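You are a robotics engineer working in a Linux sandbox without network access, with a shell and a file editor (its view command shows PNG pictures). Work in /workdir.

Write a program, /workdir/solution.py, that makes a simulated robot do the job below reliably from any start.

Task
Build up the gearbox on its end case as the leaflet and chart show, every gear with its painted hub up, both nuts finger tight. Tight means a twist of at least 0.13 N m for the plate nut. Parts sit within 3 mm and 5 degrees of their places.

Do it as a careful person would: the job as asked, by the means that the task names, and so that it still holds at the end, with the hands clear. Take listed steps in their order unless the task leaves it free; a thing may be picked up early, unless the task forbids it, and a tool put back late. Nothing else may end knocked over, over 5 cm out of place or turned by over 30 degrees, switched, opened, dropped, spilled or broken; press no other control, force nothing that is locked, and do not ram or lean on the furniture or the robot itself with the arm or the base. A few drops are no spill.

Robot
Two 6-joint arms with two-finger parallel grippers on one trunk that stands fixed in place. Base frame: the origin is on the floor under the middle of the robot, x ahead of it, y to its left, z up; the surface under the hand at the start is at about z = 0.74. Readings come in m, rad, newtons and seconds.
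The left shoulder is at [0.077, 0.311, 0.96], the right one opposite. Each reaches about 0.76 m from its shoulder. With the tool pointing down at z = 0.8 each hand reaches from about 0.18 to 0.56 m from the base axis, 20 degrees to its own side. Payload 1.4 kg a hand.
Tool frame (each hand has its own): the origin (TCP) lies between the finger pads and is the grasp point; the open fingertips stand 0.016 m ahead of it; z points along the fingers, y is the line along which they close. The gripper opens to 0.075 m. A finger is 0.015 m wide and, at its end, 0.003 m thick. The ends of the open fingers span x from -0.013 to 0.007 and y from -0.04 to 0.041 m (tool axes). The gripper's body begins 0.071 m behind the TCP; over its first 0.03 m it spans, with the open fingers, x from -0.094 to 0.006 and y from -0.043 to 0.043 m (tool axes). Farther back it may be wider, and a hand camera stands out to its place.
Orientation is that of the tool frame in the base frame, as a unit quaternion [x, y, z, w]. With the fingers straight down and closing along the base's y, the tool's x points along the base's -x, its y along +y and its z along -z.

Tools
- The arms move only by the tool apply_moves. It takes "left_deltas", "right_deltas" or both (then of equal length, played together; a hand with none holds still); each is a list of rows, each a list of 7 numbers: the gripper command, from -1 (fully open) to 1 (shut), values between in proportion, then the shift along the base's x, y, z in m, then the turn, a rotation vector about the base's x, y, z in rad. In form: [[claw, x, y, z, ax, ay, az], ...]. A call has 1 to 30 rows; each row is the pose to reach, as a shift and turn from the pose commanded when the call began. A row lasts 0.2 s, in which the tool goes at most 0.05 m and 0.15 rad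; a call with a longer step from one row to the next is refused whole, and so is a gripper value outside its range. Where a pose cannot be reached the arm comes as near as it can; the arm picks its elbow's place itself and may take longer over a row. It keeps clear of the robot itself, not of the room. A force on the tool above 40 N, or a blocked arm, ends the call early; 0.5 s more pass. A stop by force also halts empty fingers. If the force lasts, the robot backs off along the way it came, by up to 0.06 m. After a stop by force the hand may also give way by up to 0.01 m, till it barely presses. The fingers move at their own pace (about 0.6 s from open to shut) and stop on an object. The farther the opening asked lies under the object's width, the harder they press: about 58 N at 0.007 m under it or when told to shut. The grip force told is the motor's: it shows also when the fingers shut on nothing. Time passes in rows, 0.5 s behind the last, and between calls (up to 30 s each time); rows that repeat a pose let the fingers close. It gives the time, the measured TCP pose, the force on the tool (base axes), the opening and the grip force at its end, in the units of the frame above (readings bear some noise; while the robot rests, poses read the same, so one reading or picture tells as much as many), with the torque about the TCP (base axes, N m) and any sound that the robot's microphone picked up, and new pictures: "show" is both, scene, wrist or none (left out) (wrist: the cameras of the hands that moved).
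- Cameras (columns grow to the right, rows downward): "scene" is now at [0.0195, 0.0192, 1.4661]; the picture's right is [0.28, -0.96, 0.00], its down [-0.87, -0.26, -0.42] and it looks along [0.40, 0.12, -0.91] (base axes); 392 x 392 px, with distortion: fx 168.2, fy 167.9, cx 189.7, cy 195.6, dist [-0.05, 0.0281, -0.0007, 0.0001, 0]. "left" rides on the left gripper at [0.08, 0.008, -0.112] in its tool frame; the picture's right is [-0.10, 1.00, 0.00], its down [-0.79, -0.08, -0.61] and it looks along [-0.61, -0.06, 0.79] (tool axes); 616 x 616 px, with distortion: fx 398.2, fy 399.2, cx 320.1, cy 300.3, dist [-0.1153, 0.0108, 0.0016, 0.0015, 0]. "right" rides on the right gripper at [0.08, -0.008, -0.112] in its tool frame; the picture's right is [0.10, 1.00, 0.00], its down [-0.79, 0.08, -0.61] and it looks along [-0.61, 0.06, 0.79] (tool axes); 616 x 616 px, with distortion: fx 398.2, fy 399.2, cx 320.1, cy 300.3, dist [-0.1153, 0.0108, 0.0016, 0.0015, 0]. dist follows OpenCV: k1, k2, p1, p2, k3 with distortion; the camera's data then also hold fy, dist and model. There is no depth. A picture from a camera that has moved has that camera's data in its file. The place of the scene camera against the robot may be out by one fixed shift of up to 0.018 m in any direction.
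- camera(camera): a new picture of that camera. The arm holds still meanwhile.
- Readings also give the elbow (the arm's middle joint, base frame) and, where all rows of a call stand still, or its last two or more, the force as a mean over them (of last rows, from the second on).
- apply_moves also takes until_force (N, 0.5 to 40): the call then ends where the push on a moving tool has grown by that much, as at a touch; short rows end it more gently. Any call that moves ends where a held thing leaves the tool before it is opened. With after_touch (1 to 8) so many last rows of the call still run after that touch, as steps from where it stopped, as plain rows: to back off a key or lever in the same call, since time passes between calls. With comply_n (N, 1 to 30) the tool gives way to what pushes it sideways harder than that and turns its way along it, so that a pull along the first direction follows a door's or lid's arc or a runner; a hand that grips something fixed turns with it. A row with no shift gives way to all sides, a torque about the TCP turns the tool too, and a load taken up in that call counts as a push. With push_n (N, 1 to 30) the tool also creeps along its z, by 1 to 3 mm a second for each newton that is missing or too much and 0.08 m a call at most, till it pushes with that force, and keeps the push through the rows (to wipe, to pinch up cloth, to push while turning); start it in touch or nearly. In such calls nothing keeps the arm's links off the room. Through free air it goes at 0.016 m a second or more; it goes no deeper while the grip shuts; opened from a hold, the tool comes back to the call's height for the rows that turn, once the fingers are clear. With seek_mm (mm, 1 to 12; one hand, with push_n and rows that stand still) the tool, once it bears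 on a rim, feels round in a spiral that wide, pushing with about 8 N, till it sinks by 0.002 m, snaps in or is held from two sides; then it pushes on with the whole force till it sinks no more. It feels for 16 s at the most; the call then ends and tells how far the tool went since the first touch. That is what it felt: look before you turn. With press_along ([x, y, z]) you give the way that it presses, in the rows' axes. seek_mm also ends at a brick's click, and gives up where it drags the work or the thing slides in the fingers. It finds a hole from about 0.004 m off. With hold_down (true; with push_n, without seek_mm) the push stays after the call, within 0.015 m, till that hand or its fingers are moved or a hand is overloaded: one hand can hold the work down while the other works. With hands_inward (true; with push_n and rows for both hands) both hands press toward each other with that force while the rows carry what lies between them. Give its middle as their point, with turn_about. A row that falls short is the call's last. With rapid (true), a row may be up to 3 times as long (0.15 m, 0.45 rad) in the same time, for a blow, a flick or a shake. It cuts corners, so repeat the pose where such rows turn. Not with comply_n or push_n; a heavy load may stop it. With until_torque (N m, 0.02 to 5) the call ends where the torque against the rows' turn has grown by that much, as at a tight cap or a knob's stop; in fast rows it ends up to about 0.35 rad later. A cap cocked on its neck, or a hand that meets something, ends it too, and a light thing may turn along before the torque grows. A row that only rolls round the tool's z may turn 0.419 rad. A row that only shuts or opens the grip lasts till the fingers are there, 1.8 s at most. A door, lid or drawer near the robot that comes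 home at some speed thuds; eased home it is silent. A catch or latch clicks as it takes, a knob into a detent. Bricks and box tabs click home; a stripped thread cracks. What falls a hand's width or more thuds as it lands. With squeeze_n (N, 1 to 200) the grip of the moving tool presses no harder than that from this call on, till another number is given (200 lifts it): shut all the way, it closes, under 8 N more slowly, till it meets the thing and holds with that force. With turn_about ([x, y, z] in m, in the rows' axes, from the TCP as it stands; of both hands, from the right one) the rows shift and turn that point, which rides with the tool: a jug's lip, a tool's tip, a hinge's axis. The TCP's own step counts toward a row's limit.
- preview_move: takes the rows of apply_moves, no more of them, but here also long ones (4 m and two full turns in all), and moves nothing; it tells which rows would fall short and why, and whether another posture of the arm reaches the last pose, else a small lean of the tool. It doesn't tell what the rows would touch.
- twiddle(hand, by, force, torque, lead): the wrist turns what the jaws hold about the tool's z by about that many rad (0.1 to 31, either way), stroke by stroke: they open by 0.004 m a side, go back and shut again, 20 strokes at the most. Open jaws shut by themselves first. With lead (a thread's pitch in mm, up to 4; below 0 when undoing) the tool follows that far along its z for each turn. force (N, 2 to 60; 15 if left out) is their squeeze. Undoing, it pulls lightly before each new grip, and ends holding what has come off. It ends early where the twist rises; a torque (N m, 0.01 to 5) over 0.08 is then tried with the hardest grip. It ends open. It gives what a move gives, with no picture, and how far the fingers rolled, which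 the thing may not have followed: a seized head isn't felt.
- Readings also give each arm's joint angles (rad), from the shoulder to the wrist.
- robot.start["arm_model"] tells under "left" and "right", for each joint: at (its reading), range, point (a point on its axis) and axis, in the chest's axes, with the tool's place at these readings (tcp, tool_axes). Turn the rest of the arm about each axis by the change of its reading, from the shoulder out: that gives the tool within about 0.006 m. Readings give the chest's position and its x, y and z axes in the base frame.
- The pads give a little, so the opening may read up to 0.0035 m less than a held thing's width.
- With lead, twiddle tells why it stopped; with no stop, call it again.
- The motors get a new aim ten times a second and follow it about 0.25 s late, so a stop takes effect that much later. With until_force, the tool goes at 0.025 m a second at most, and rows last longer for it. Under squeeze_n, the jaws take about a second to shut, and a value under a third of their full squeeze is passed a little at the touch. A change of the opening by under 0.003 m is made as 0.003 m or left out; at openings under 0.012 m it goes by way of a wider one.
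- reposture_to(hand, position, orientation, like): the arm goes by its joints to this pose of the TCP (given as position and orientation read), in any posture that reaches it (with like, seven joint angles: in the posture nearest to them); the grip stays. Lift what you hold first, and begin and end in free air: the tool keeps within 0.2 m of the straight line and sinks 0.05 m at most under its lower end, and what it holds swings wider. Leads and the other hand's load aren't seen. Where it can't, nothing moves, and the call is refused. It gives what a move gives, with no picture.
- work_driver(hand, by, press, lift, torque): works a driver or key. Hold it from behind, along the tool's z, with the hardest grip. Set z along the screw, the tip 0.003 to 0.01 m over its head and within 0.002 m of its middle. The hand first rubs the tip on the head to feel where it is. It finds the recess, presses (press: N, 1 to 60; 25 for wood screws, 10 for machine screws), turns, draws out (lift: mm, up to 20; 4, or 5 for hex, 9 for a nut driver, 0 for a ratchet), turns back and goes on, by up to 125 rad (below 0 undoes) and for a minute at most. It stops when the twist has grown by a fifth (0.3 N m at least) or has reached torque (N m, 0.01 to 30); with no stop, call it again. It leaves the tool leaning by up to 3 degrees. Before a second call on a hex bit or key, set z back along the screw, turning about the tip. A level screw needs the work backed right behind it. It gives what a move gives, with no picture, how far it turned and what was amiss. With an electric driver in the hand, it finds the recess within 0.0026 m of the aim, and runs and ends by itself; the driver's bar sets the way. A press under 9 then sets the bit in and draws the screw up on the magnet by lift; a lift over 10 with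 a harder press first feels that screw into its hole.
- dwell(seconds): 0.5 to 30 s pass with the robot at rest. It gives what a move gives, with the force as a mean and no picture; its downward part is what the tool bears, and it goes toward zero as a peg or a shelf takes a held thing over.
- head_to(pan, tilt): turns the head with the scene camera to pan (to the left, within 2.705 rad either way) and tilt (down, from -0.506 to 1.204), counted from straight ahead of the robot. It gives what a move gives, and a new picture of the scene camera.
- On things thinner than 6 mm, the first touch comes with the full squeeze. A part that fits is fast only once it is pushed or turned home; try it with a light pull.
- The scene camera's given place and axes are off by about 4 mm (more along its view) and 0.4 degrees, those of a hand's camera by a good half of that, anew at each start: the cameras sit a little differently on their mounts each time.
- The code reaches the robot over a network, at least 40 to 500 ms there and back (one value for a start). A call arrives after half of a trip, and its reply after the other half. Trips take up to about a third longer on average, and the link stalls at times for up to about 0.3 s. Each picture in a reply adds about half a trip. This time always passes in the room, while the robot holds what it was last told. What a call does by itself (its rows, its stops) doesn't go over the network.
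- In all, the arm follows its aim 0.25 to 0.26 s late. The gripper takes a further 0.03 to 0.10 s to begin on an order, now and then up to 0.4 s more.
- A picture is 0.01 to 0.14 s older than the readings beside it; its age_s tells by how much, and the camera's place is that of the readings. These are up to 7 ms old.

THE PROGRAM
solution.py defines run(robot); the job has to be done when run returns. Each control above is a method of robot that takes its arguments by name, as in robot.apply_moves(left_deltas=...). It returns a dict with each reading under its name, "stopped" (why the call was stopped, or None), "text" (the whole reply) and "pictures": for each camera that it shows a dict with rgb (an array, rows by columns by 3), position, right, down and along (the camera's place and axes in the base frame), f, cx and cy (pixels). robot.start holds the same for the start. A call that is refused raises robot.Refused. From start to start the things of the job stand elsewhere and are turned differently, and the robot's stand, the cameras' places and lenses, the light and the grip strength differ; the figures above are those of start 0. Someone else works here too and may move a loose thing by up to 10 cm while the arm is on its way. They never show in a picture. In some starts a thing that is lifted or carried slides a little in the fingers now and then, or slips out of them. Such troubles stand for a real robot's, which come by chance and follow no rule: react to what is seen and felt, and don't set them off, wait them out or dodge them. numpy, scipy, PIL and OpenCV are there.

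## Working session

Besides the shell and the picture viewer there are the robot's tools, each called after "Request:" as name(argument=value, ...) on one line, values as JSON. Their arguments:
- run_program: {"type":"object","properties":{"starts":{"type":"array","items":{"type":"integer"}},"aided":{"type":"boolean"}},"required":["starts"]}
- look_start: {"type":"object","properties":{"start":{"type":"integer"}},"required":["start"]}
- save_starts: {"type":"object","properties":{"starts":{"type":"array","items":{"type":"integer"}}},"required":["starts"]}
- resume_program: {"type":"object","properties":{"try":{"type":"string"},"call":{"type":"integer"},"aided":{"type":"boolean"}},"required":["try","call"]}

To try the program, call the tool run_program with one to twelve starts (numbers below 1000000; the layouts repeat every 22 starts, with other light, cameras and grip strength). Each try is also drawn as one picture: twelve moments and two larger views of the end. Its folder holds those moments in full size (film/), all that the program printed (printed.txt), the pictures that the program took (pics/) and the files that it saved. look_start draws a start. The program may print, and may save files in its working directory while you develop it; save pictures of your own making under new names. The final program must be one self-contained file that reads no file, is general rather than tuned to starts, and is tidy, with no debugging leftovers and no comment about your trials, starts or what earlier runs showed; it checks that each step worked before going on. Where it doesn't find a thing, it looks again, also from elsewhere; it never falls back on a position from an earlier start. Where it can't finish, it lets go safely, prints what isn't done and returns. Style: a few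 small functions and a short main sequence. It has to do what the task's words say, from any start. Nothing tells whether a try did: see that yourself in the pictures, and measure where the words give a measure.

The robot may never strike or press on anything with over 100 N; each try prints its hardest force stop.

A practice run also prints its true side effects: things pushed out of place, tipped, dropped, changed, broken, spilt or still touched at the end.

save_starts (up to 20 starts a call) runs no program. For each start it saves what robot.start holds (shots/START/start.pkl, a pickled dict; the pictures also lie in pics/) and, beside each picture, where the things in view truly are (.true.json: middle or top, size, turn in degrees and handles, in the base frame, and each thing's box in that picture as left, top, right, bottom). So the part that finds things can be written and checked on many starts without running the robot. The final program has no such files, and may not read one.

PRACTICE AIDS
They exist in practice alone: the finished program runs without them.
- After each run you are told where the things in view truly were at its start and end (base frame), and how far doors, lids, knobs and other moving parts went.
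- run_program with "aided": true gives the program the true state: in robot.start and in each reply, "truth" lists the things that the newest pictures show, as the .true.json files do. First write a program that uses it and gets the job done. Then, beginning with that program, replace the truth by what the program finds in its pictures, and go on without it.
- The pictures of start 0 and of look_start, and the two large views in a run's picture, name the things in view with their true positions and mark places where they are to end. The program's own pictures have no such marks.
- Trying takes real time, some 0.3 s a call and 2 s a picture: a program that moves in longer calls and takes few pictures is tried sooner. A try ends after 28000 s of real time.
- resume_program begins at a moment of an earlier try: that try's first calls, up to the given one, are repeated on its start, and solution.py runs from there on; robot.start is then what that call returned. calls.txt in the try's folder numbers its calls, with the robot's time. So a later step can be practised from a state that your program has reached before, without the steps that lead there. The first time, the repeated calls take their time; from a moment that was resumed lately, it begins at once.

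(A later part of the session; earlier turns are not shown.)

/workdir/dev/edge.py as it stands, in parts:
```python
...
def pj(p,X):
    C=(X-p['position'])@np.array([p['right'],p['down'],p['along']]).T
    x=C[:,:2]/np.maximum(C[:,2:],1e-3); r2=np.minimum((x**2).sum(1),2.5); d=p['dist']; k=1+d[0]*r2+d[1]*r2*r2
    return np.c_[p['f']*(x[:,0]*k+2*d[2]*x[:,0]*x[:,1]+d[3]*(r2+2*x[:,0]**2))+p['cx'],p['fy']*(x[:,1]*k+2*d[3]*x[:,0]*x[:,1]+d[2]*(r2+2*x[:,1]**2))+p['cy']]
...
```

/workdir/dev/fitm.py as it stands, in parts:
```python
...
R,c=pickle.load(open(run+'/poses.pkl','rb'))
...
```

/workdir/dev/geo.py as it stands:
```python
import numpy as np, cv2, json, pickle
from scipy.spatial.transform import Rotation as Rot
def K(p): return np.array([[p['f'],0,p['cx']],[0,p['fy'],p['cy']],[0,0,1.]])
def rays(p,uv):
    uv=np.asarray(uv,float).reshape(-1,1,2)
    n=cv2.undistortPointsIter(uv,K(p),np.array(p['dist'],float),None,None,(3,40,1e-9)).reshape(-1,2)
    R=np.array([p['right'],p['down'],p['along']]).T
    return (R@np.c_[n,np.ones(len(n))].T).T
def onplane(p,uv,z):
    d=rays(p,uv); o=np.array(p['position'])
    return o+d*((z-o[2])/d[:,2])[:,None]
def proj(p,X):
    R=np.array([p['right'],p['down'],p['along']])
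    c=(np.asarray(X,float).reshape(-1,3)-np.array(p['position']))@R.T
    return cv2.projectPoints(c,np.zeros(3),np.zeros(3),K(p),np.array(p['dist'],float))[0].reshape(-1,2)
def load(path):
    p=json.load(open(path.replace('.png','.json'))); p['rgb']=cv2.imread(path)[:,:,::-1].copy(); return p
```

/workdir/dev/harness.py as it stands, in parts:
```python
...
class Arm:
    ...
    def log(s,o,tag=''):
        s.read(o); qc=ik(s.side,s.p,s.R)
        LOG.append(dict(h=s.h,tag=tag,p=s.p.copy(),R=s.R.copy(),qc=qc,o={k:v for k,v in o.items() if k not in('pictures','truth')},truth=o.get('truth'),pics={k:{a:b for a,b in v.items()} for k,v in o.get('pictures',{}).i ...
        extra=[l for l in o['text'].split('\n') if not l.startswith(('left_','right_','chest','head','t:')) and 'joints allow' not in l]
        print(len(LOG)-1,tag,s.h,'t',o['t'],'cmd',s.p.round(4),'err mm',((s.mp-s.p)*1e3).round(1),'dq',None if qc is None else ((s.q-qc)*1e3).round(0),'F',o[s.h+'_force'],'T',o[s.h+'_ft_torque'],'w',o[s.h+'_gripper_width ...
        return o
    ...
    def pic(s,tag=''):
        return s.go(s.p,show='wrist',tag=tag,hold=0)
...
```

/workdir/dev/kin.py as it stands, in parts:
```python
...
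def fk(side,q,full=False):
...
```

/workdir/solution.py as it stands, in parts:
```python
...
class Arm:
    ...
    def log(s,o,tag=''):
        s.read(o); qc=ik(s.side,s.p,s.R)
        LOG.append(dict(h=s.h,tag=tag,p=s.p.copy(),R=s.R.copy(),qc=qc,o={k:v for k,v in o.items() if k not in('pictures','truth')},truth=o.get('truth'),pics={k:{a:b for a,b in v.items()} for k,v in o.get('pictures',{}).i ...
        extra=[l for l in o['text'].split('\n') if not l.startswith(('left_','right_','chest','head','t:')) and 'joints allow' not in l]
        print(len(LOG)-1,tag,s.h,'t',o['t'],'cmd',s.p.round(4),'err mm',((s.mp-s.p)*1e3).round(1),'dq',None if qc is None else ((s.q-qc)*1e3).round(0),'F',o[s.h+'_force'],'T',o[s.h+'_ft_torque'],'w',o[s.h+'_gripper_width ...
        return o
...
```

View /workdir/pics/m.png

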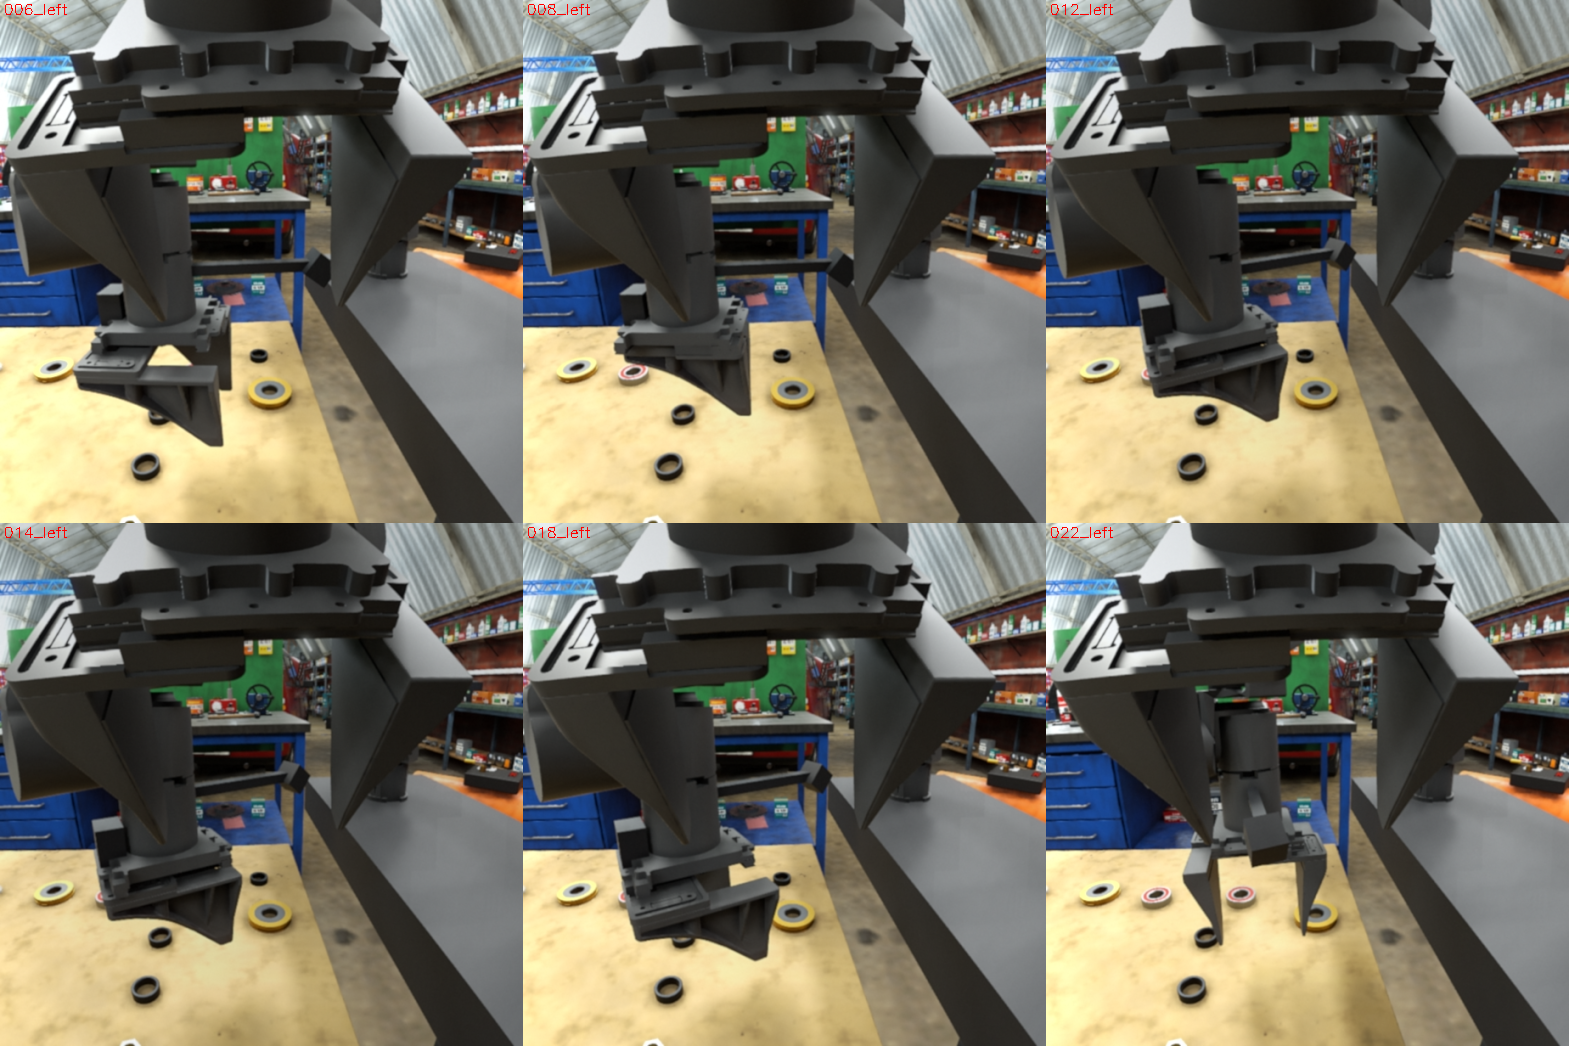

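```bash
cd /workdir; sed -n '1,20p' runs/007_start0/printed.txt | sed -E 's/ F \[.*\] T \[[^]]*\]//' | cut -c1-260
```

```text
0  right t 1.1 cmd [ 0.32 -0.06  0.82] err mm [-14.5  -9.6   5. ] dq [ 6. -3. -4. 80.  2.  7.] w 0.075 None []
1  right t 2.4 cmd [ 0.32 -0.06  0.82] err mm [-1.5  0.7  1.8] dq [ 6. -3. -4. 10.  3.  7.] w 0.075 None []
2  left t 3.6 cmd [0.32 0.3  1.  ] err mm [-10.3   6.7   0.2] dq [ -8.  10. -18.  56.  43.  40.] w 0.075 None []
3  left t 6.1 cmd [0.3  0.06 0.98] err mm [-4.5  5.8 -3.8] dq [  3. -11.  20.   8.  19.  18.] w 0.075 None []
4 side left t 7.0 cmd [0.3  0.06 0.98] err mm [-4.5  5.8 -3.8] dq [  3. -11.  20.   8.  19.  18.] w 0.075 None []
5  right t 9.2 cmd [ 0.32 -0.06  0.82] err mm [-1.4  0.8  1.8] dq [ 6. -3. -4. 10.  3.  7.] w 0.0 None []
6 side shut left t 10.1 cmd [0.3  0.06 0.98] err mm [-4.5  5.8 -3.8] dq [  3. -11.  20.   8.  19.  18.] w 0.075 None []
7 shut right t 11.0 cmd [ 0.32 -0.06  0.82] err mm [-1.4  0.8  1.8] dq [ 6. -3. -4. 10.  3.  7.] w 0.0 None []
8  right t 13.2 cmd [ 0.32 -0.06  0.82] err mm [ 0.9 -2.2  3.8] dq [-33. -24.  22. -10.   2. 221.] w 0.0281 None ['right hand out of reach, approached as far as the arm can: row 6 (row 6: the arm would meet the other arm; short by 0.0 m and 0.122 rad)']
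9 45 left t 14.1 cmd [0.3  0.06 0.98] err mm [-4.5  5.8 -3.8] dq [  3. -11.  20.   8.  19.  18.] w 0.075 None []
10  right t 15.1 cmd [ 0.32 -0.06  0.82] err mm [ 1.1 -2.5  3.8] dq [-112.   19.  -50.   18.    2.  917.] w 0.0281 None ['right hand out of reach, approached as far as the arm can: row 1 (row 1: the arm would meet the other arm; short by 0.0 m and 0.105 rad)']
11 front 28 left t 16.0 cmd [0.3  0.06 0.98] err mm [-4.5  5.8 -3.8] dq [  3. -11.  20.   8.  19.  18.] w 0.075 None []
12 28 right t 17.0 cmd [ 0.32 -0.06  0.82] err mm [ 1.1 -2.5  3.8] dq [-112.   19.  -50.   18.    2.  917.] w 0.0281 None []
13  right t 19.0 cmd [ 0.32 -0.06  0.82] err mm [ 1.7 -2.3  3.9] dq [-112.   21.  -55.   22.    2.  916.] w 0.0745 None []
14 front open left t 19.9 cmd [0.3  0.06 0.98] err mm [-4.5  5.8 -3.8] dq [  3. -11.  20.   8.  19.  18.] w 0.075 None []
15 open right t 20.9 cmd [ 0.32 -0.06  0.82] err mm [ 1.7 -2.3  3.9] dq [-112.   21.  -55.   22.    2.  916.] w 0.0745 None []
16  right t 25.1 cmd [ 0.32 -0.06  0.82] err mm [-1.1 -2.7 -5.4] dq [ -1. -98. 178. -55.   2. 873.] w 0.0745 None ['right hand out of reach, approached as far as the arm can: row 17 (row 17: joint 6 at its end (1 is at the shoulder); short by 0.001 m and 0.122
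17 -30 left t 25.9 cmd [0.3  0.06 0.98] err mm [-4.5  5.8 -3.7] dq [  3. -11.  20.   8.  19.  18.] w 0.075 None []
18  right t 28.4 cmd [ 0.27 -0.2   1.  ] err mm [ 2.1 -1.7 -5.8] dq [-111.  -82.  101.   -2.    5.  801.] w 0.0745 None []
19  left t 30.8 cmd [0.36 0.3  1.  ] err mm [-0.6 -2.6 -0.9] dq [  2.  -9.  15. -15. -10.   6.] w 0.075 None []
```

```bash
cd /workdir; cat >> dev/fitm.py <<'E'
pickle.dump(x,open(run+'/cal.pkl','wb'))
E
python3 dev/fitm.py runs/004_start0 >/dev/null; cat > dev/t7.py <<'E'
import sys; sys.path.insert(0,'dev')
from edge import *
x=pickle.load(open('runs/004_start0/cal.pkl','rb'))
def true(sd,q,dq=0):
    p,Rt,P,A=fk(sd,q,True)
    ms=[(0,P[0]),(1.4,(P[1]+P[2])/2),(1.0,(P[2]+P[3])/2),(0.4,P[3]),(0.4,P[4]),(0.7,P[4]+Rt[:,2]*0.07)]
    tau=np.array([sum(A[j]@np.cross(X-P[j],[0,0,-9.8*m]) for m,X in ms[j:]) for j in range(6)])
    y=x[4:].reshape(2,-1)[0 if sd>0 else 1]
    q=q+y[:6]+y[12:18]*tau+y[18:24]*dq+y[24:30]*np.tanh(tau/.1)
    q[5]+=-sd*y[11]
    p,Rt=fk(sd,q); return p+y[30:33],Rt,y[6:9],Rot.from_rotvec([y[9],y[10],0]).as_matrix()
L=pickle.load(open('runs/007_start0/log.pkl','rb'))
def cam(e):
    h=e['h']; sd=1 if h=='left' else -1; pic=dict(e['pics'][h]); q=np.delete(e['o'][h+'_joint angles'],2); p,R=fk(sd,q)
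    pt,Rt,t,dR=true(sd,q); pic['position']=pt+Rt@(t+dR@R.T@(pic['position']-p))
    for k in ('right','down','along'): pic[k]=Rt@dR@R.T@pic[k]
    return pic
def view(e,plane,off,lim):
    p=cam(e); pt,Rt,_,_=true(-1,np.delete(e['o']['right_joint angles'],2))
    a,b=np.meshgrid(np.arange(*lim[0],.0004),np.arange(*lim[1],.0004))
    T=np.c_[a.ravel(),a.ravel()*0+off,b.ravel()] if plane=='y' else np.c_[a.ravel()*0+off,a.ravel(),b.ravel()]
    u=pj(p,pt+T@Rt.T).reshape(*a.shape,2).astype(np.float32)
    im=cv2.remap((255*(p['rgb']/255.)**.6).astype(np.uint8),u[...,0],u[...,1],cv2.INTER_CUBIC)[:,:,::-1].copy()
    for i in np.arange(-20,20):
        for j in np.arange(-20,20): cv2.circle(im,(int(round((i*.01-lim[0][0])/.0004)),int(round((j*.01-lim[1][0])/.0004))),3 if i==j==0 else 1,(0,0,255) if i%5==0 or j%5==0 else (255,0,0),-1)
    return im
ims=[view(L[6],'y',0,((-.11,.12),(-.16,.03))),view(L[4],'y',.038,((-.11,.12),(-.16,.03))),view(L[17],'x',0.006,((-.08,.08),(-.16,.03)))]
cv2.imwrite('pics/m.png',np.hstack(ims))
E
python3 dev/t7.py
```

```text
(no output)
```

View /workdir/pics/m.png

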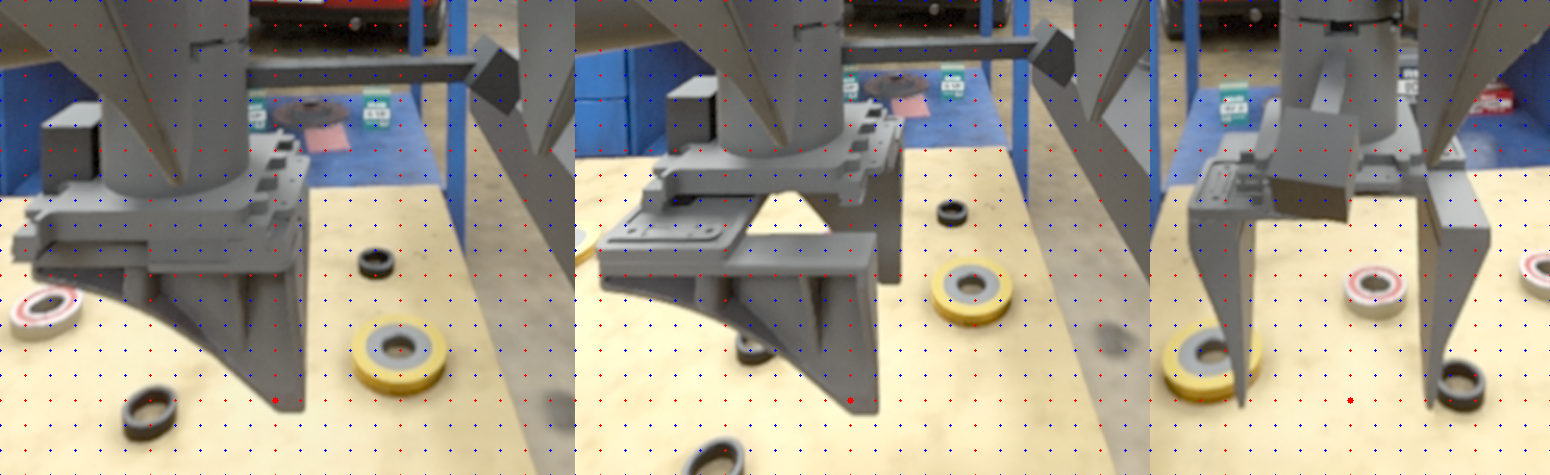

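```bash
cd /workdir; mkdir -p src; cat > src/a_base.py <<'E'
"""Builds the gearbox on its end case, level by level, with two soft arms and their hand cameras."""
import cv2
import numpy as np
import scipy.sparse as sparse
from scipy.spatial.transform import Rotation

MM = 0.001
BENCH = 0.74
UP = np.array([0.0, 0.0, 1.0])


class Trouble(Exception):
    """A step could not be done."""


# ---------------------------------------------------------------- geometry

def rot_x(a):
    c, s = np.cos(a), np.sin(a)
    return np.array([[1, 0, 0], [0, c, -s], [0, s, c]])


def rot_y(a):
    c, s = np.cos(a), np.sin(a)
    return np.array([[c, 0, s], [0, 1, 0], [-s, 0, c]])


def rot_z(a):
    c, s = np.cos(a), np.sin(a)
    return np.array([[c, -s, 0], [s, c, 0], [0, 0, 1]])


def turn(vector):
    return cv2.Rodrigues(np.array(vector, float))[0]


def turn_between(R, R0):
    return Rotation.from_matrix(R @ R0.T).as_rotvec()


def shifted(pose, by):
    return pose[0] + by[:3], turn(by[3:]) @ pose[1]


def difference(pose, pose0):
    return np.r_[pose[0] - pose0[0], turn_between(pose[1], pose0[1])]


def facing(yaw, lean):
    """Tool axes with the jaws level: fingers down, leaning by `lean` toward the heading `yaw`."""
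    return rot_z(yaw) @ rot_y(np.pi - lean)


def jacobian(f, x, step=1e-5):
    y = f(x)
    return y, np.column_stack([(f(x + d) - y) / step for d in np.eye(len(x)) * step])


# ---------------------------------------------------------------- the arm's linkage

Q_MIN = np.array([-2.55, -1.50, 0.42, -1.50, 0.25, -2.02])
Q_MAX = np.array([2.98, 2.02, 3.02, 1.50, 2.90, 2.02])
SHOULDER = np.array([0.06, 0.30, 0.96])
REACH_OUT, UPPER_ARM, FOREARM, WRIST = 0.02, 0.264, np.array([-0.06, 0, 0.245]), 0.074
HAND = np.array([0.044, 0, 0.1663])


def linkage(side, q):
    """Tool pose, and each joint's point and axis, at the joint angles q (side: 1 left, -1 right)."""
    R = rot_z(-side * q[0])
    points, axes = [SHOULDER * [1, side, 1]], [-side * UP]
    points.append(points[0] + R[:, 0] * REACH_OUT)
    for angle, link in zip(q[1:4], (UP * UPPER_ARM, FOREARM, UP * WRIST)):
        axes.append(R[:, 1])
        R = R @ rot_y(angle)
        points.append(points[-1] + R @ link)
    axes.append(-side * R[:, 0])
    R = R @ rot_x(-side * (q[4] - np.pi / 2)) @ rot_z(-side * q[5])
    return (points[-1] + R @ HAND, R), np.array(points + points[-1:]), np.array(axes + [-side * R[:, 2]])


def forward(side, q):
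    return linkage(side, q)[0]


def inverse(side, pose):
    """Joint angles for a tool pose, or None beyond the arm's length."""
    w = pose[0] - pose[1] @ HAND - SHOULDER * [1, side, 1]
    swing = np.arctan2(w[1], w[0])
    M = rot_z(-swing) @ pose[1]
    dip, bend = np.arctan2(M[0, 2], M[2, 2]) % (2 * np.pi), np.arcsin(np.clip(-M[1, 2], -1, 1))
    N = (rot_y(dip) @ rot_x(bend)).T @ M
    r, h = np.hypot(w[0], w[1]) - REACH_OUT - WRIST * np.sin(dip), w[2] - WRIST * np.cos(dip)
    fore = np.linalg.norm(FOREARM)
    cosine = (r * r + h * h - UPPER_ARM ** 2 - fore ** 2) / (2 * UPPER_ARM * fore)
    if abs(cosine) > 1:
        return None
    fold = np.arccos(cosine)
    lift = np.arctan2(r, h) - np.arctan2(fore * np.sin(fold), UPPER_ARM + fore * cosine)
    elbow = fold - np.arctan2(FOREARM[0], FOREARM[2])
    return np.array([-side * swing, lift, elbow, dip - lift - elbow, np.pi / 2 - side * bend,
                     -side * np.arctan2(N[1, 0], N[0, 0])])


E
cat > dev/e4.py <<'E'
import pickle,time,os
LOG=[]
class A:
    def __init__(s,robot,h):
        s.r=robot; s.h=h; s.side=1 if h=='left' else -1; s.g=-1
        s.q=np.delete(robot.start[h+'_joint angles'],2); s.c=s.q.copy()
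        p,R=forward(s.side,s.q); p=p.copy(); p[2]=max(p[2],0.99); q=inverse(s.side,(p,facing(0,.2)))
        p,R=forward(s.side,q)
        robot.reposture_to(hand=h,position=p.tolist(),orientation=Rotation.from_matrix(R).as_quat().tolist(),like=np.insert(q,2,0).tolist()); s.c=q
    def go(s,x,y,z,yaw,lean,show='wrist'):
        for dl in range(0,40,5):
            q=inverse(s.side,(np.array([x,y,z]),facing(np.radians(yaw),np.radians(lean+dl))))
            if q is not None and (q>Q_MIN).all() and (q<Q_MAX).all(): break
        else: print('no',x,y,z,yaw,lean); return
        for n in range(1,28):
            P=[forward(s.side,s.c+(q-s.c)*k/n) for k in range(n+1)]
            d=np.array([difference(b,a) for a,b in zip(P,P[1:])])
            if np.linalg.norm(d[:,:3],axis=1).max()<.048 and np.linalg.norm(d[:,3:],axis=1).max()<.145: break
        rows=[[s.g,*difference(b,P[0])] for b in P[1:]]; rows+=rows[-1:]*2
        t=time.time()
        o=s.r.apply_moves(**{s.h+'_deltas':np.array(rows).tolist()},show=show); s.c=q
        extra=[l for l in o['text'].split('\n') if not l.startswith(('left_','right_','chest','head','t:')) and 'joints allow' not in l]
        print(s.h,x,y,z,yaw,lean+dl,o['t'],((np.delete(o[s.h+'_joint angles'],2)-q)*1e3).round(),o['stopped'],extra,round(time.time()-t,1))
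        LOG.append(dict(h=s.h,qc=q,o={k:v for k,v in o.items() if k not in('pictures','truth')},truth=o.get('truth'),pics=o.get('pictures',{})))
def run(robot):
    print(os.getcwd(),os.path.exists('/workdir/dev/geo.py'))
    L=A(robot,'left'); R=A(robot,'right')
    R.go(.27,-.35,1.0,0,10,'none')
    for v in [(.30,.50,1.0,0,5),(.42,.52,1.0,15,25),(.38,.47,.93,75,5),(.42,.42,.95,-60,30),(.42,.28,1.02,0,25),(.30,.16,1.0,-10,5),(.44,.12,1.0,-35,25),(.40,.22,.96,-100,10),(.40,.22,.98,45,25),(.3,.3,.95,-20,35)]: L.go(*v)
    L.go(.27,.5,1.0,0,10,'none')
    for v in [(.30,-.28,1.0,0,5),(.44,-.30,1.0,0,25),(.38,-.22,.93,-60,5),(.42,-.25,.95,70,30),(.44,-.12,1.02,10,25),(.30,-.05,1.0,20,5),(.42,.0,1.0,35,25),(.38,-.08,.96,110,10),(.40,-.10,.98,-25,25),(.3,-.1,.95,30,35)]: R.go(*v)
    pickle.dump(LOG,open('log.pkl','wb'))
E
cat src/a_base.py dev/e4.py > solution.py
```

```text
(no output)
```

Request:
run_program(starts=[13,1,8,19], aided=true)

```text
start 13: the program ran to its end; ended at 60 s after 24 calls; force stops 0; side effects: none; picture: runs/008_start13/film.png
truly, at the start (base frame, m): eighteen tooth gear middle [0.597, 0.535, 0.75], turned -107.0 degrees; forty tooth gear middle [0.666, 0.66, 0.75], turned -90.0 degrees; twenty-three tooth gear middle [0.466, 0.604, 0.75], turned 62.0 degrees; spacer sleeve middle [0.388, -0.125, 0.745], turned 126.0 degrees; synchro hub middle [0.628, 0.141, 0.745], turned -100.0 degrees; twenty-three tooth gear middle [0.351, 0.324, 0.75], turned 3.0 degrees; thirty-five tooth gear middle [0.386, 0.498, 0.75], turned -79.0 degrees; spacer sleeve middle [0.386, -0.181, 0.745], turned -59.0 degrees; spacer sleeve middle [0.553, -0.184, 0.745], turned 146.0 degrees; twenty-seven tooth gear middle [0.364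, 0.615, 0.75], turned 64.0 degrees; thirty-one tooth gear middle [0.509, 0.511, 0.75], turned 85.0 degrees; spacer sleeve middle [0.587, -0.241, 0.745], turned -65.0 degrees; synchro hub middle [0.509, -0.084, 0.745], turned -81.0 degrees; thirty-one tooth gear middle [0.637, 0.287, 0.75], turned -107.0 degrees; twenty-seven tooth gear middle [0.541, 0.424, 0.75], turned 168.0 degrees; sealed bearing middle [0.446, -0.208, 0.746], turned 175.0 degrees
truly, at the end (base frame, m): eighteen tooth gear middle [0.597, 0.535, 0.75], turned -107.0 degrees; forty tooth gear middle [0.666, 0.66, 0.75], turned -90.0 degrees; twenty-three tooth gear middle [0.466, 0.604, 0.75], turned 62.0 degrees; spacer sleeve middle [0.388, -0.125, 0.745], turned 126.0 degrees; synchro hub middle [0.628, 0.141, 0.745], turned -100.0 degrees; twenty-three tooth gear middle [0.351, 0.324, 0.75], turned 3.0 degrees; thirty-five tooth gear middle [0.386, 0.498, 0.75], turned -79.0 degrees; spacer sleeve middle [0.386, -0.181, 0.745], turned -59.0 degrees; spacer sleeve middle [0.553, -0.184, 0.745], turned 146.0 degrees; twenty-seven tooth gear middle [0.364, 0.615, 0.75], turned 64.0 degrees; thirty-one tooth gear middle [0.509, 0.511, 0.75], turned 85.0 degrees; spacer sleeve middle [0.587, -0.241, 0.745], turned -65.0 degrees; synchro hub middle [0.509, -0.084, 0.745], turned -81.0 degrees; thirty-one tooth gear middle [0.637, 0.287, 0.75], turned -107.0 degrees; twenty-seven tooth gear middle [0.541, 0.424, 0.75], turned 168.0 degrees; sealed bearing middle [0.446, -0.208, 0.746], turned 175.0 degrees
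/workdir/runs/008_start13 True
right 0.27 -0.35 1.0 0 10 3.3 [  6.  12. -23.  -3.  12.  10.] None [] 1.0
left 0.3 0.5 1.0 0 5 5.9 [  5. -12.  16.   3.  10.  21.] None [] 2.6
left 0.42 0.52 1.0 15 25 7.7 [ -4. -15.  15.  19.  14.  -9.] None [] 3.2
left 0.38 0.47 0.93 75 5 10.3 [ -6. -19.  -7. -16. -10. -14.] None [] 2.7
left 0.42 0.42 0.95 -60 30 14.7 [ -7.  19.   4. -19.  14.  18.] None [] 4.8
left 0.42 0.28 1.02 0 25 17.5 [ -5.   9.   1.   7. -13. -18.] None [] 3.3
left 0.3 0.16 1.0 -10 5 19.3 [ -5.   9. -22. -11.  -8. -15.] None [] 2.8
left 0.44 0.12 1.0 -35 25 21.1 [  6. -11.   7.  19.   9.  10.] None [] 2.8
left 0.4 0.22 0.96 -100 10 23.9 [  7.  18.  -5. -18.  10.  16.] None [] 3.3
left 0.4 0.22 0.98 45 25 28.7 [ -7.  17.  -8.  11. -13. -15.] None [] 4.1
left 0.3 0.3 0.95 -20 35 31.7 [  5.   4. -10.  16.  16.  10.] None [] 4.2
left 0.27 0.5 1.0 0 10 33.7 [ -2. -12.  19. -16.  -6.   6.] None [] 1.4
right 0.3 -0.28 1.0 0 5 35.0 [ -8. -19.  30. -16. -13. -18.] None [] 2.0
right 0.44 -0.3 1.0 0 25 36.6 [  5. -10.  13.  19.  -7.   9.] None [] 2.6
right 0.38 -0.22 0.93 -60 5 39.2 [ -5. -18.  -4. -15. -11. -11.] None [] 3.2
right 0.42 -0.25 0.95 70 30 43.6 [ 6. 14.  9. 10. 15. 17.] None [] 4.4
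right 0.44 -0.12 1.02 10 25 46.2 [ -2. -19.  16.  -7. -14. -15.] None [] 2.9
right 0.3 -0.05 1.0 20 5 48.0 [ -1. -13. -15. -10.   7.  -7.] None [] 2.8
right 0.42 0.0 1.0 35 25 49.8 [  9. -23.  25.  15.  12.  15.] None [] 2.6
right 0.38 -0.08 0.96 110 10 52.8 [  6.  23. -12. -12.  10.   9.] None [] 3.2
right 0.4 -0.1 0.98 -25 25 57.3 [  6.  28. -19.  15. -14. -13.] None [] 4.3
right 0.3 -0.1 0.95 30 35 59.7 [ -4.  21. -22.  18.  14.  13.] None [] 3.1

start 1: the program ran to its end; ended at 60 s after 24 calls; force stops 0; side effects: none; picture: runs/008_start1/film.png
truly, at the start (base frame, m): forty tooth gear middle [0.624, 0.552, 0.75], turned -16.0 degrees; twenty-three tooth gear middle [0.475, 0.555, 0.75], turned 100.0 degrees; spacer sleeve middle [0.714, -0.192, 0.745], turned 141.0 degrees; synchro hub middle [0.494, -0.241, 0.745], turned 75.0 degrees; twenty-three tooth gear middle [0.369, 0.268, 0.75], turned 17.0 degrees; thirty-five tooth gear middle [0.373, 0.4, 0.75], turned 39.0 degrees; spacer sleeve middle [0.376, -0.207, 0.745], turned -38.0 degrees; spacer sleeve middle [0.569, -0.254, 0.745], turned -171.0 degrees; twenty-seven tooth gear middle [0.387, 0.526, 0.75], turned -144.0 degrees; thirty-one tooth gear middle [0.479, 0.413, 0.75], turned 104.0 degrees; spacer sleeve middle [0.594, -0.148, 0.745], turned 4.0 degrees; synchro hub middle [0.424, -0.426, 0.745], turned 41.0 degrees; thirty-one tooth gear middle [0.592, 0.335, 0.75], turned 85.0 degrees; twenty-seven tooth gear middle [0.5, 0.327, 0.75], turned 175.0 degrees; sealed bearing middle [0.358, -0.088, 0.746], turned 63.0 degrees; bearing plate middle [0.537, -0.067, 0.745], turned 10.0 degrees
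truly, at the end (base frame, m): eighteen tooth gear middle [0.58, 0.442, 0.75], turned -43.0 degrees; forty tooth gear middle [0.624, 0.552, 0.75], turned -16.0 degrees; twenty-three tooth gear middle [0.475, 0.555, 0.75], turned 100.0 degrees; spacer sleeve middle [0.714, -0.192, 0.745], turned 141.0 degrees; synchro hub middle [0.494, -0.241, 0.745], turned 75.0 degrees; twenty-three tooth gear middle [0.369, 0.268, 0.75], turned 17.0 degrees; thirty-five tooth gear middle [0.373, 0.4, 0.75], turned 39.0 degrees; spacer sleeve middle [0.376, -0.207, 0.745], turned -38.0 degrees; spacer sleeve middle [0.569, -0.254, 0.745], turned -171.0 degrees; twenty-seven tooth gear middle [0.387, 0.526, 0.75], turned -144.0 degrees; thirty-one tooth gear middle [0.479, 0.413, 0.75], turned 104.0 degrees; spacer sleeve middle [0.594, -0.148, 0.745], turned 4.0 degrees; synchro hub middle [0.424, -0.426, 0.745], turned 41.0 degrees; thirty-one tooth gear middle [0.592, 0.335, 0.75], turned 85.0 degrees; twenty-seven tooth gear middle [0.5, 0.327, 0.75], turned 175.0 degrees; sealed bearing middle [0.358, -0.088, 0.746], turned 63.0 degrees
/workdir/runs/008_start1 True
right 0.27 -0.35 1.0 0 10 3.5 [ 10.  16. -21.  15.  12.  19.] None [] 1.5
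left 0.3 0.5 1.0 0 5 5.5 [ -0. -28.  35. -15.  12.  12.] None [] 2.8
left 0.42 0.52 1.0 15 25 7.3 [ -8. -15.  11.  17.  10. -16.] None [] 3.0
left 0.38 0.47 0.93 75 5 9.9 [ -9. -19. -16.  -7. -11. -16.] None [] 3.0
left 0.42 0.42 0.95 -60 30 14.3 [ -9.  22.  -3. -11.  17.  16.] None [] 4.5
left 0.42 0.28 1.02 0 25 17.1 [ -7.  12.  -6.  10. -11. -15.] None [] 3.5
left 0.3 0.16 1.0 -10 5 18.9 [ -6.  18. -20.  -5.  -8. -14.] None [] 2.6
left 0.44 0.12 1.0 -35 25 20.7 [  9. -21.  25.  11.  10.  17.] None [] 2.9
left 0.4 0.22 0.96 -100 10 23.5 [ 6. 20. -9. -9. 11. 15.] None [] 3.3
left 0.4 0.22 0.98 45 25 28.4 [ -7.  18.  -8.   6. -13. -15.] None [] 4.8
left 0.3 0.3 0.95 -20 35 31.4 [ 11.  20. -22.  16.  18.  17.] None [] 3.8
left 0.27 0.5 1.0 0 10 33.4 [ -0. -23.  31. -16. -10.  11.] None [] 1.3
right 0.3 -0.28 1.0 0 5 34.7 [ -6. -14.  18.  -6. -11. -16.] None [] 2.8
right 0.44 -0.3 1.0 0 25 36.3 [  5. -10.  12.  14.  -2.  12.] None [] 2.4
right 0.38 -0.22 0.93 -60 5 39.0 [ -8. -13.  -9. -13.  -8. -16.] None [] 3.2
right 0.42 -0.25 0.95 70 30 43.4 [ 8. 19.  6. 12. 12. 14.] None [] 5.0
right 0.44 -0.12 1.02 10 25 46.0 [ -4. -17.  17. -16. -12. -15.] None [] 3.0
right 0.3 -0.05 1.0 20 5 47.8 [ -3. -13. -18.  -5.   7.  -9.] None [] 2.7
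right 0.42 0.0 1.0 35 25 49.6 [  8. -27.  25.  12.   7.  13.] None [] 2.3
right 0.38 -0.08 0.96 110 10 52.6 [  8.  25. -12. -10.  10.  16.] None [] 3.1
right 0.4 -0.1 0.98 -25 25 57.0 [  6.  24. -14.  10. -14. -16.] None [] 5.1
right 0.3 -0.1 0.95 30 35 59.5 [ -5.  19. -18.  16.  12.  16.] None [] 2.7

start 8: the program ran to its end; ended at 59 s after 24 calls; force stops 0; side effects: none; picture: runs/008_start8/film.png
truly, at the start (base frame, m): eighteen tooth gear middle [0.582, 0.22, 0.75], turned 62.0 degrees; forty tooth gear middle [0.644, 0.413, 0.75], turned -104.0 degrees; twenty-three tooth gear middle [0.524, 0.423, 0.75], turned -44.0 degrees; spacer sleeve middle [0.449, -0.456, 0.745], turned -121.0 degrees; synchro hub middle [0.569, -0.42, 0.745], turned -167.0 degrees; twenty-three tooth gear middle [0.355, 0.176, 0.75], turned 33.0 degrees; thirty-five tooth gear middle [0.397, 0.303, 0.75], turned 107.0 degrees; spacer sleeve middle [0.405, -0.315, 0.745], turned -75.0 degrees; spacer sleeve middle [0.717, -0.224, 0.745], turned 3.0 degrees; twenty-seven tooth gear middle [0.421, 0.426, 0.75], turned 104.0 degrees; thirty-one tooth gear middle [0.583, 0.311, 0.75], turned -4.0 degrees; spacer sleeve middle [0.482, -0.321, 0.745], turned -50.0 degrees; synchro hub middle [0.368, -0.011, 0.745], turned -100.0 degrees; thirty-one tooth gear middle [0.653, -0.072, 0.75], turned -87.0 degrees; twenty-seven tooth gear middle [0.507, 0.215, 0.75], turned 23.0 degrees; sealed bearing middle [0.344, -0.251, 0.746], turned 25.0 degrees
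truly, at the end (base frame, m): eighteen tooth gear middle [0.582, 0.22, 0.75], turned 62.0 degrees; forty tooth gear middle [0.644, 0.413, 0.75], turned -104.0 degrees; twenty-three tooth gear middle [0.524, 0.423, 0.75], turned -44.0 degrees; synchro hub middle [0.569, -0.42, 0.745], turned -167.0 degrees; twenty-three tooth gear middle [0.355, 0.176, 0.75], turned 33.0 degrees; thirty-five tooth gear middle [0.397, 0.303, 0.75], turned 107.0 degrees; spacer sleeve middle [0.717, -0.224, 0.745], turned 3.0 degrees; twenty-seven tooth gear middle [0.421, 0.426, 0.75], turned 104.0 degrees; thirty-one tooth gear middle [0.583, 0.311, 0.75], turned -4.0 degrees; spacer sleeve middle [0.482, -0.321, 0.745], turned -50.0 degrees; synchro hub middle [0.368, -0.011, 0.745], turned -100.0 degrees; thirty-one tooth gear middle [0.653, -0.072, 0.75], turned -87.0 degrees; twenty-seven tooth gear middle [0.507, 0.215, 0.75], turned 23.0 degrees; sealed bearing middle [0.344, -0.251, 0.746], turned 25.0 degrees; sealed bearing middle [0.669, -0.363, 0.746], turned -6.0 degrees; bearing plate middle [0.497, -0.207, 0.745], turned -25.0 degrees
/workdir/runs/008_start8 True
right 0.27 -0.35 1.0 0 10 3.3 [ 8.  7. -4. 11. 15. 15.] None [] 1.0
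left 0.3 0.5 1.0 0 5 5.3 [ -7. -16.  17. -10.  10.   3.] None [] 2.6
left 0.42 0.52 1.0 15 25 7.1 [-11.  -8.   3.  26.   7. -19.] None [] 2.7
left 0.38 0.47 0.93 75 5 9.7 [ -6. -24. -12. -10. -10. -18.] None [] 3.0
left 0.42 0.42 0.95 -60 30 14.1 [-3. 17. -3. -7. 14. 18.] None [] 4.0
left 0.42 0.28 1.02 0 25 16.9 [ -9.  17. -14.  15. -15. -17.] None [] 4.2
left 0.3 0.16 1.0 -10 5 18.8 [  4.   6.   5. -12.  -6.  -7.] None [] 2.5
left 0.44 0.12 1.0 -35 25 20.6 [ 13. -19.  14.  23.  12.  18.] None [] 2.8
left 0.4 0.22 0.96 -100 10 23.4 [  4.  23. -11. -13.  11.  16.] None [] 3.2
left 0.4 0.22 0.98 45 25 28.2 [-11.  20. -10.   7. -15. -16.] None [] 4.3
left 0.3 0.3 0.95 -20 35 31.2 [ 11.  11. -15.  14.  14.  16.] None [] 3.9
left 0.27 0.5 1.0 0 10 33.3 [ -5. -24.  31. -14.  -8.   1.] None [] 1.4
right 0.3 -0.28 1.0 0 5 34.7 [ -9. -12.  25. -16. -15. -20.] None [] 2.4
right 0.44 -0.3 1.0 0 25 36.3 [ 0. -7.  8. 17. -5.  9.] None [] 2.5
right 0.38 -0.22 0.93 -60 5 38.9 [ -3. -20.  -7. -15.  -4. -11.] None [] 3.1
right 0.42 -0.25 0.95 70 30 43.3 [13. 12.  9. 12. 17. 15.] None [] 4.1
right 0.44 -0.12 1.02 10 25 45.9 [ -4. -26.  31. -14. -14. -15.] None [] 3.6
right 0.3 -0.05 1.0 20 5 47.7 [ -0. -17.  -2. -22.  11.  -6.] None [] 2.7
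right 0.42 0.0 1.0 35 25 49.5 [  1. -16.  21.   7.   7.  10.] None [] 2.3
right 0.38 -0.08 0.96 110 10 52.5 [ 10.  21.  -7. -17.  13.  21.] None [] 2.9
right 0.4 -0.1 0.98 -25 25 57.0 [  4.  17.  -7.   5. -14. -20.] None [] 4.1
right 0.3 -0.1 0.95 30 35 59.4 [ -9.  14. -15.  16.   7.   9.] None [] 2.9

start 19: the program ran to its end; ended at 64 s after 24 calls; force stops 0; side effects: none; picture: runs/008_start19/film.png
truly, at the start (base frame, m): eighteen tooth gear middle [0.524, 0.38, 0.75], turned -89.0 degrees; twenty-three tooth gear middle [0.396, 0.602, 0.75], turned -66.0 degrees; spacer sleeve middle [0.523, -0.068, 0.745], turned 99.0 degrees; synchro hub middle [0.584, -0.175, 0.745], turned 110.0 degrees; twenty-three tooth gear middle [0.304, 0.401, 0.75], turned -11.0 degrees; thirty-five tooth gear middle [0.291, 0.492, 0.75], turned 34.0 degrees; spacer sleeve middle [0.585, -0.336, 0.745], turned -15.0 degrees; spacer sleeve middle [0.25, -0.267, 0.745], turned 133.0 degrees; twenty-seven tooth gear middle [0.303, 0.597, 0.75], turned 81.0 degrees; thirty-one tooth gear middle [0.425, 0.495, 0.75], turned 103.0 degrees; spacer sleeve middle [0.516, -0.014, 0.745], turned -86.0 degrees; synchro hub middle [0.566, 0.092, 0.745], turned 4.0 degrees; thirty-one tooth gear middle [0.552, 0.307, 0.75], turned -8.0 degrees; twenty-seven tooth gear middle [0.439, 0.399, 0.75], turned -176.0 degrees; sealed bearing middle [0.33, -0.128, 0.746], turned -148.0 degrees; sealed bearing middle [0.35, -0.244, 0.746], turned -26.0 degrees
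truly, at the end (base frame, m): eighteen tooth gear middle [0.524, 0.38, 0.75], turned -89.0 degrees; forty tooth gear middle [0.507, 0.71, 0.75], turned 48.0 degrees; twenty-three tooth gear middle [0.396, 0.602, 0.75], turned -66.0 degrees; spacer sleeve middle [0.523, -0.068, 0.745], turned 99.0 degrees; synchro hub middle [0.584, -0.175, 0.745], turned 110.0 degrees; twenty-three tooth gear middle [0.304, 0.401, 0.75], turned -11.0 degrees; thirty-five tooth gear middle [0.291, 0.492, 0.75], turned 34.0 degrees; spacer sleeve middle [0.585, -0.336, 0.745], turned -15.0 degrees; twenty-seven tooth gear middle [0.303, 0.597, 0.75], turned 81.0 degrees; thirty-one tooth gear middle [0.425, 0.495, 0.75], turned 103.0 degrees; spacer sleeve middle [0.516, -0.014, 0.745], turned -86.0 degrees; synchro hub middle [0.566, 0.092, 0.745], turned 4.0 degrees; thirty-one tooth gear middle [0.552, 0.307, 0.75], turned -8.0 degrees; twenty-seven tooth gear middle [0.439, 0.399, 0.75], turned -176.0 degrees; sealed bearing middle [0.33, -0.128, 0.746], turned -148.0 degrees; sealed bearing middle [0.35, -0.244, 0.746], turned -26.0 degrees
/workdir/runs/008_start19 True
right 0.27 -0.35 1.0 0 10 4.2 [  3.  16. -18.  13.  12.  12.] None [] 1.6
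left 0.3 0.5 1.0 0 5 7.2 [ 5. -9.  7. 11. 12. 17.] None [] 4.4
left 0.42 0.52 1.0 15 25 9.2 [ -8. -18.  27.  12.  12. -10.] None [] 2.6
left 0.38 0.47 0.93 75 5 12.0 [ -6. -20. -10. -10. -11. -11.] None [] 3.1
left 0.42 0.42 0.95 -60 30 16.5 [ -9.  19.   2. -11.  14.  12.] None [] 4.7
left 0.42 0.28 1.02 0 25 19.5 [ -5.  12. -14.  14. -13. -11.] None [] 3.9
left 0.3 0.16 1.0 -10 5 21.4 [ -5.   6.  -6. -12. -10.  -7.] None [] 2.6
left 0.44 0.12 1.0 -35 25 23.4 [  9. -16.  19.  13.  10.   8.] None [] 2.8
left 0.4 0.22 0.96 -100 10 26.5 [  6.  20. -11. -13.  11.  11.] None [] 3.7
left 0.4 0.22 0.98 45 25 31.4 [ -7.  20. -15.  18. -12.  -9.] None [] 4.8
left 0.3 0.3 0.95 -20 35 34.6 [  9.  13. -17.  14.  16.  12.] None [] 3.9
left 0.27 0.5 1.0 0 10 36.7 [  2. -10.  19. -14. -12.   6.] None [] 1.9
right 0.3 -0.28 1.0 0 5 38.2 [ -2. -14.  21. -16. -11. -15.] None [] 3.1
right 0.44 -0.3 1.0 0 25 39.9 [10. -7.  6. 26. -5. 16.] None [] 2.1
right 0.38 -0.22 0.93 -60 5 42.7 [ -7. -17. -14.  -8. -10. -14.] None [] 3.4
right 0.42 -0.25 0.95 70 30 47.2 [ 6. 19.  2. 17. 14. 10.] None [] 5.3
right 0.44 -0.12 1.02 10 25 50.0 [ -2. -17.  23. -19. -14. -12.] None [] 3.3
right 0.3 -0.05 1.0 20 5 51.9 [ -3. -13.  -9.  -7.  11. -13.] None [] 3.6
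right 0.42 0.0 1.0 35 25 53.9 [  2. -13.   2.  26.   9.  10.] None [] 2.4
right 0.38 -0.08 0.96 110 10 57.1 [  8.  26. -15. -10.  11.  16.] None [] 3.7
right 0.4 -0.1 0.98 -25 25 61.6 [  6.  24. -16.  19. -18. -16.] None [] 4.7
right 0.3 -0.1 0.95 30 35 64.2 [ -7.  16. -20.  23.  14.  14.] None [] 3.2
```

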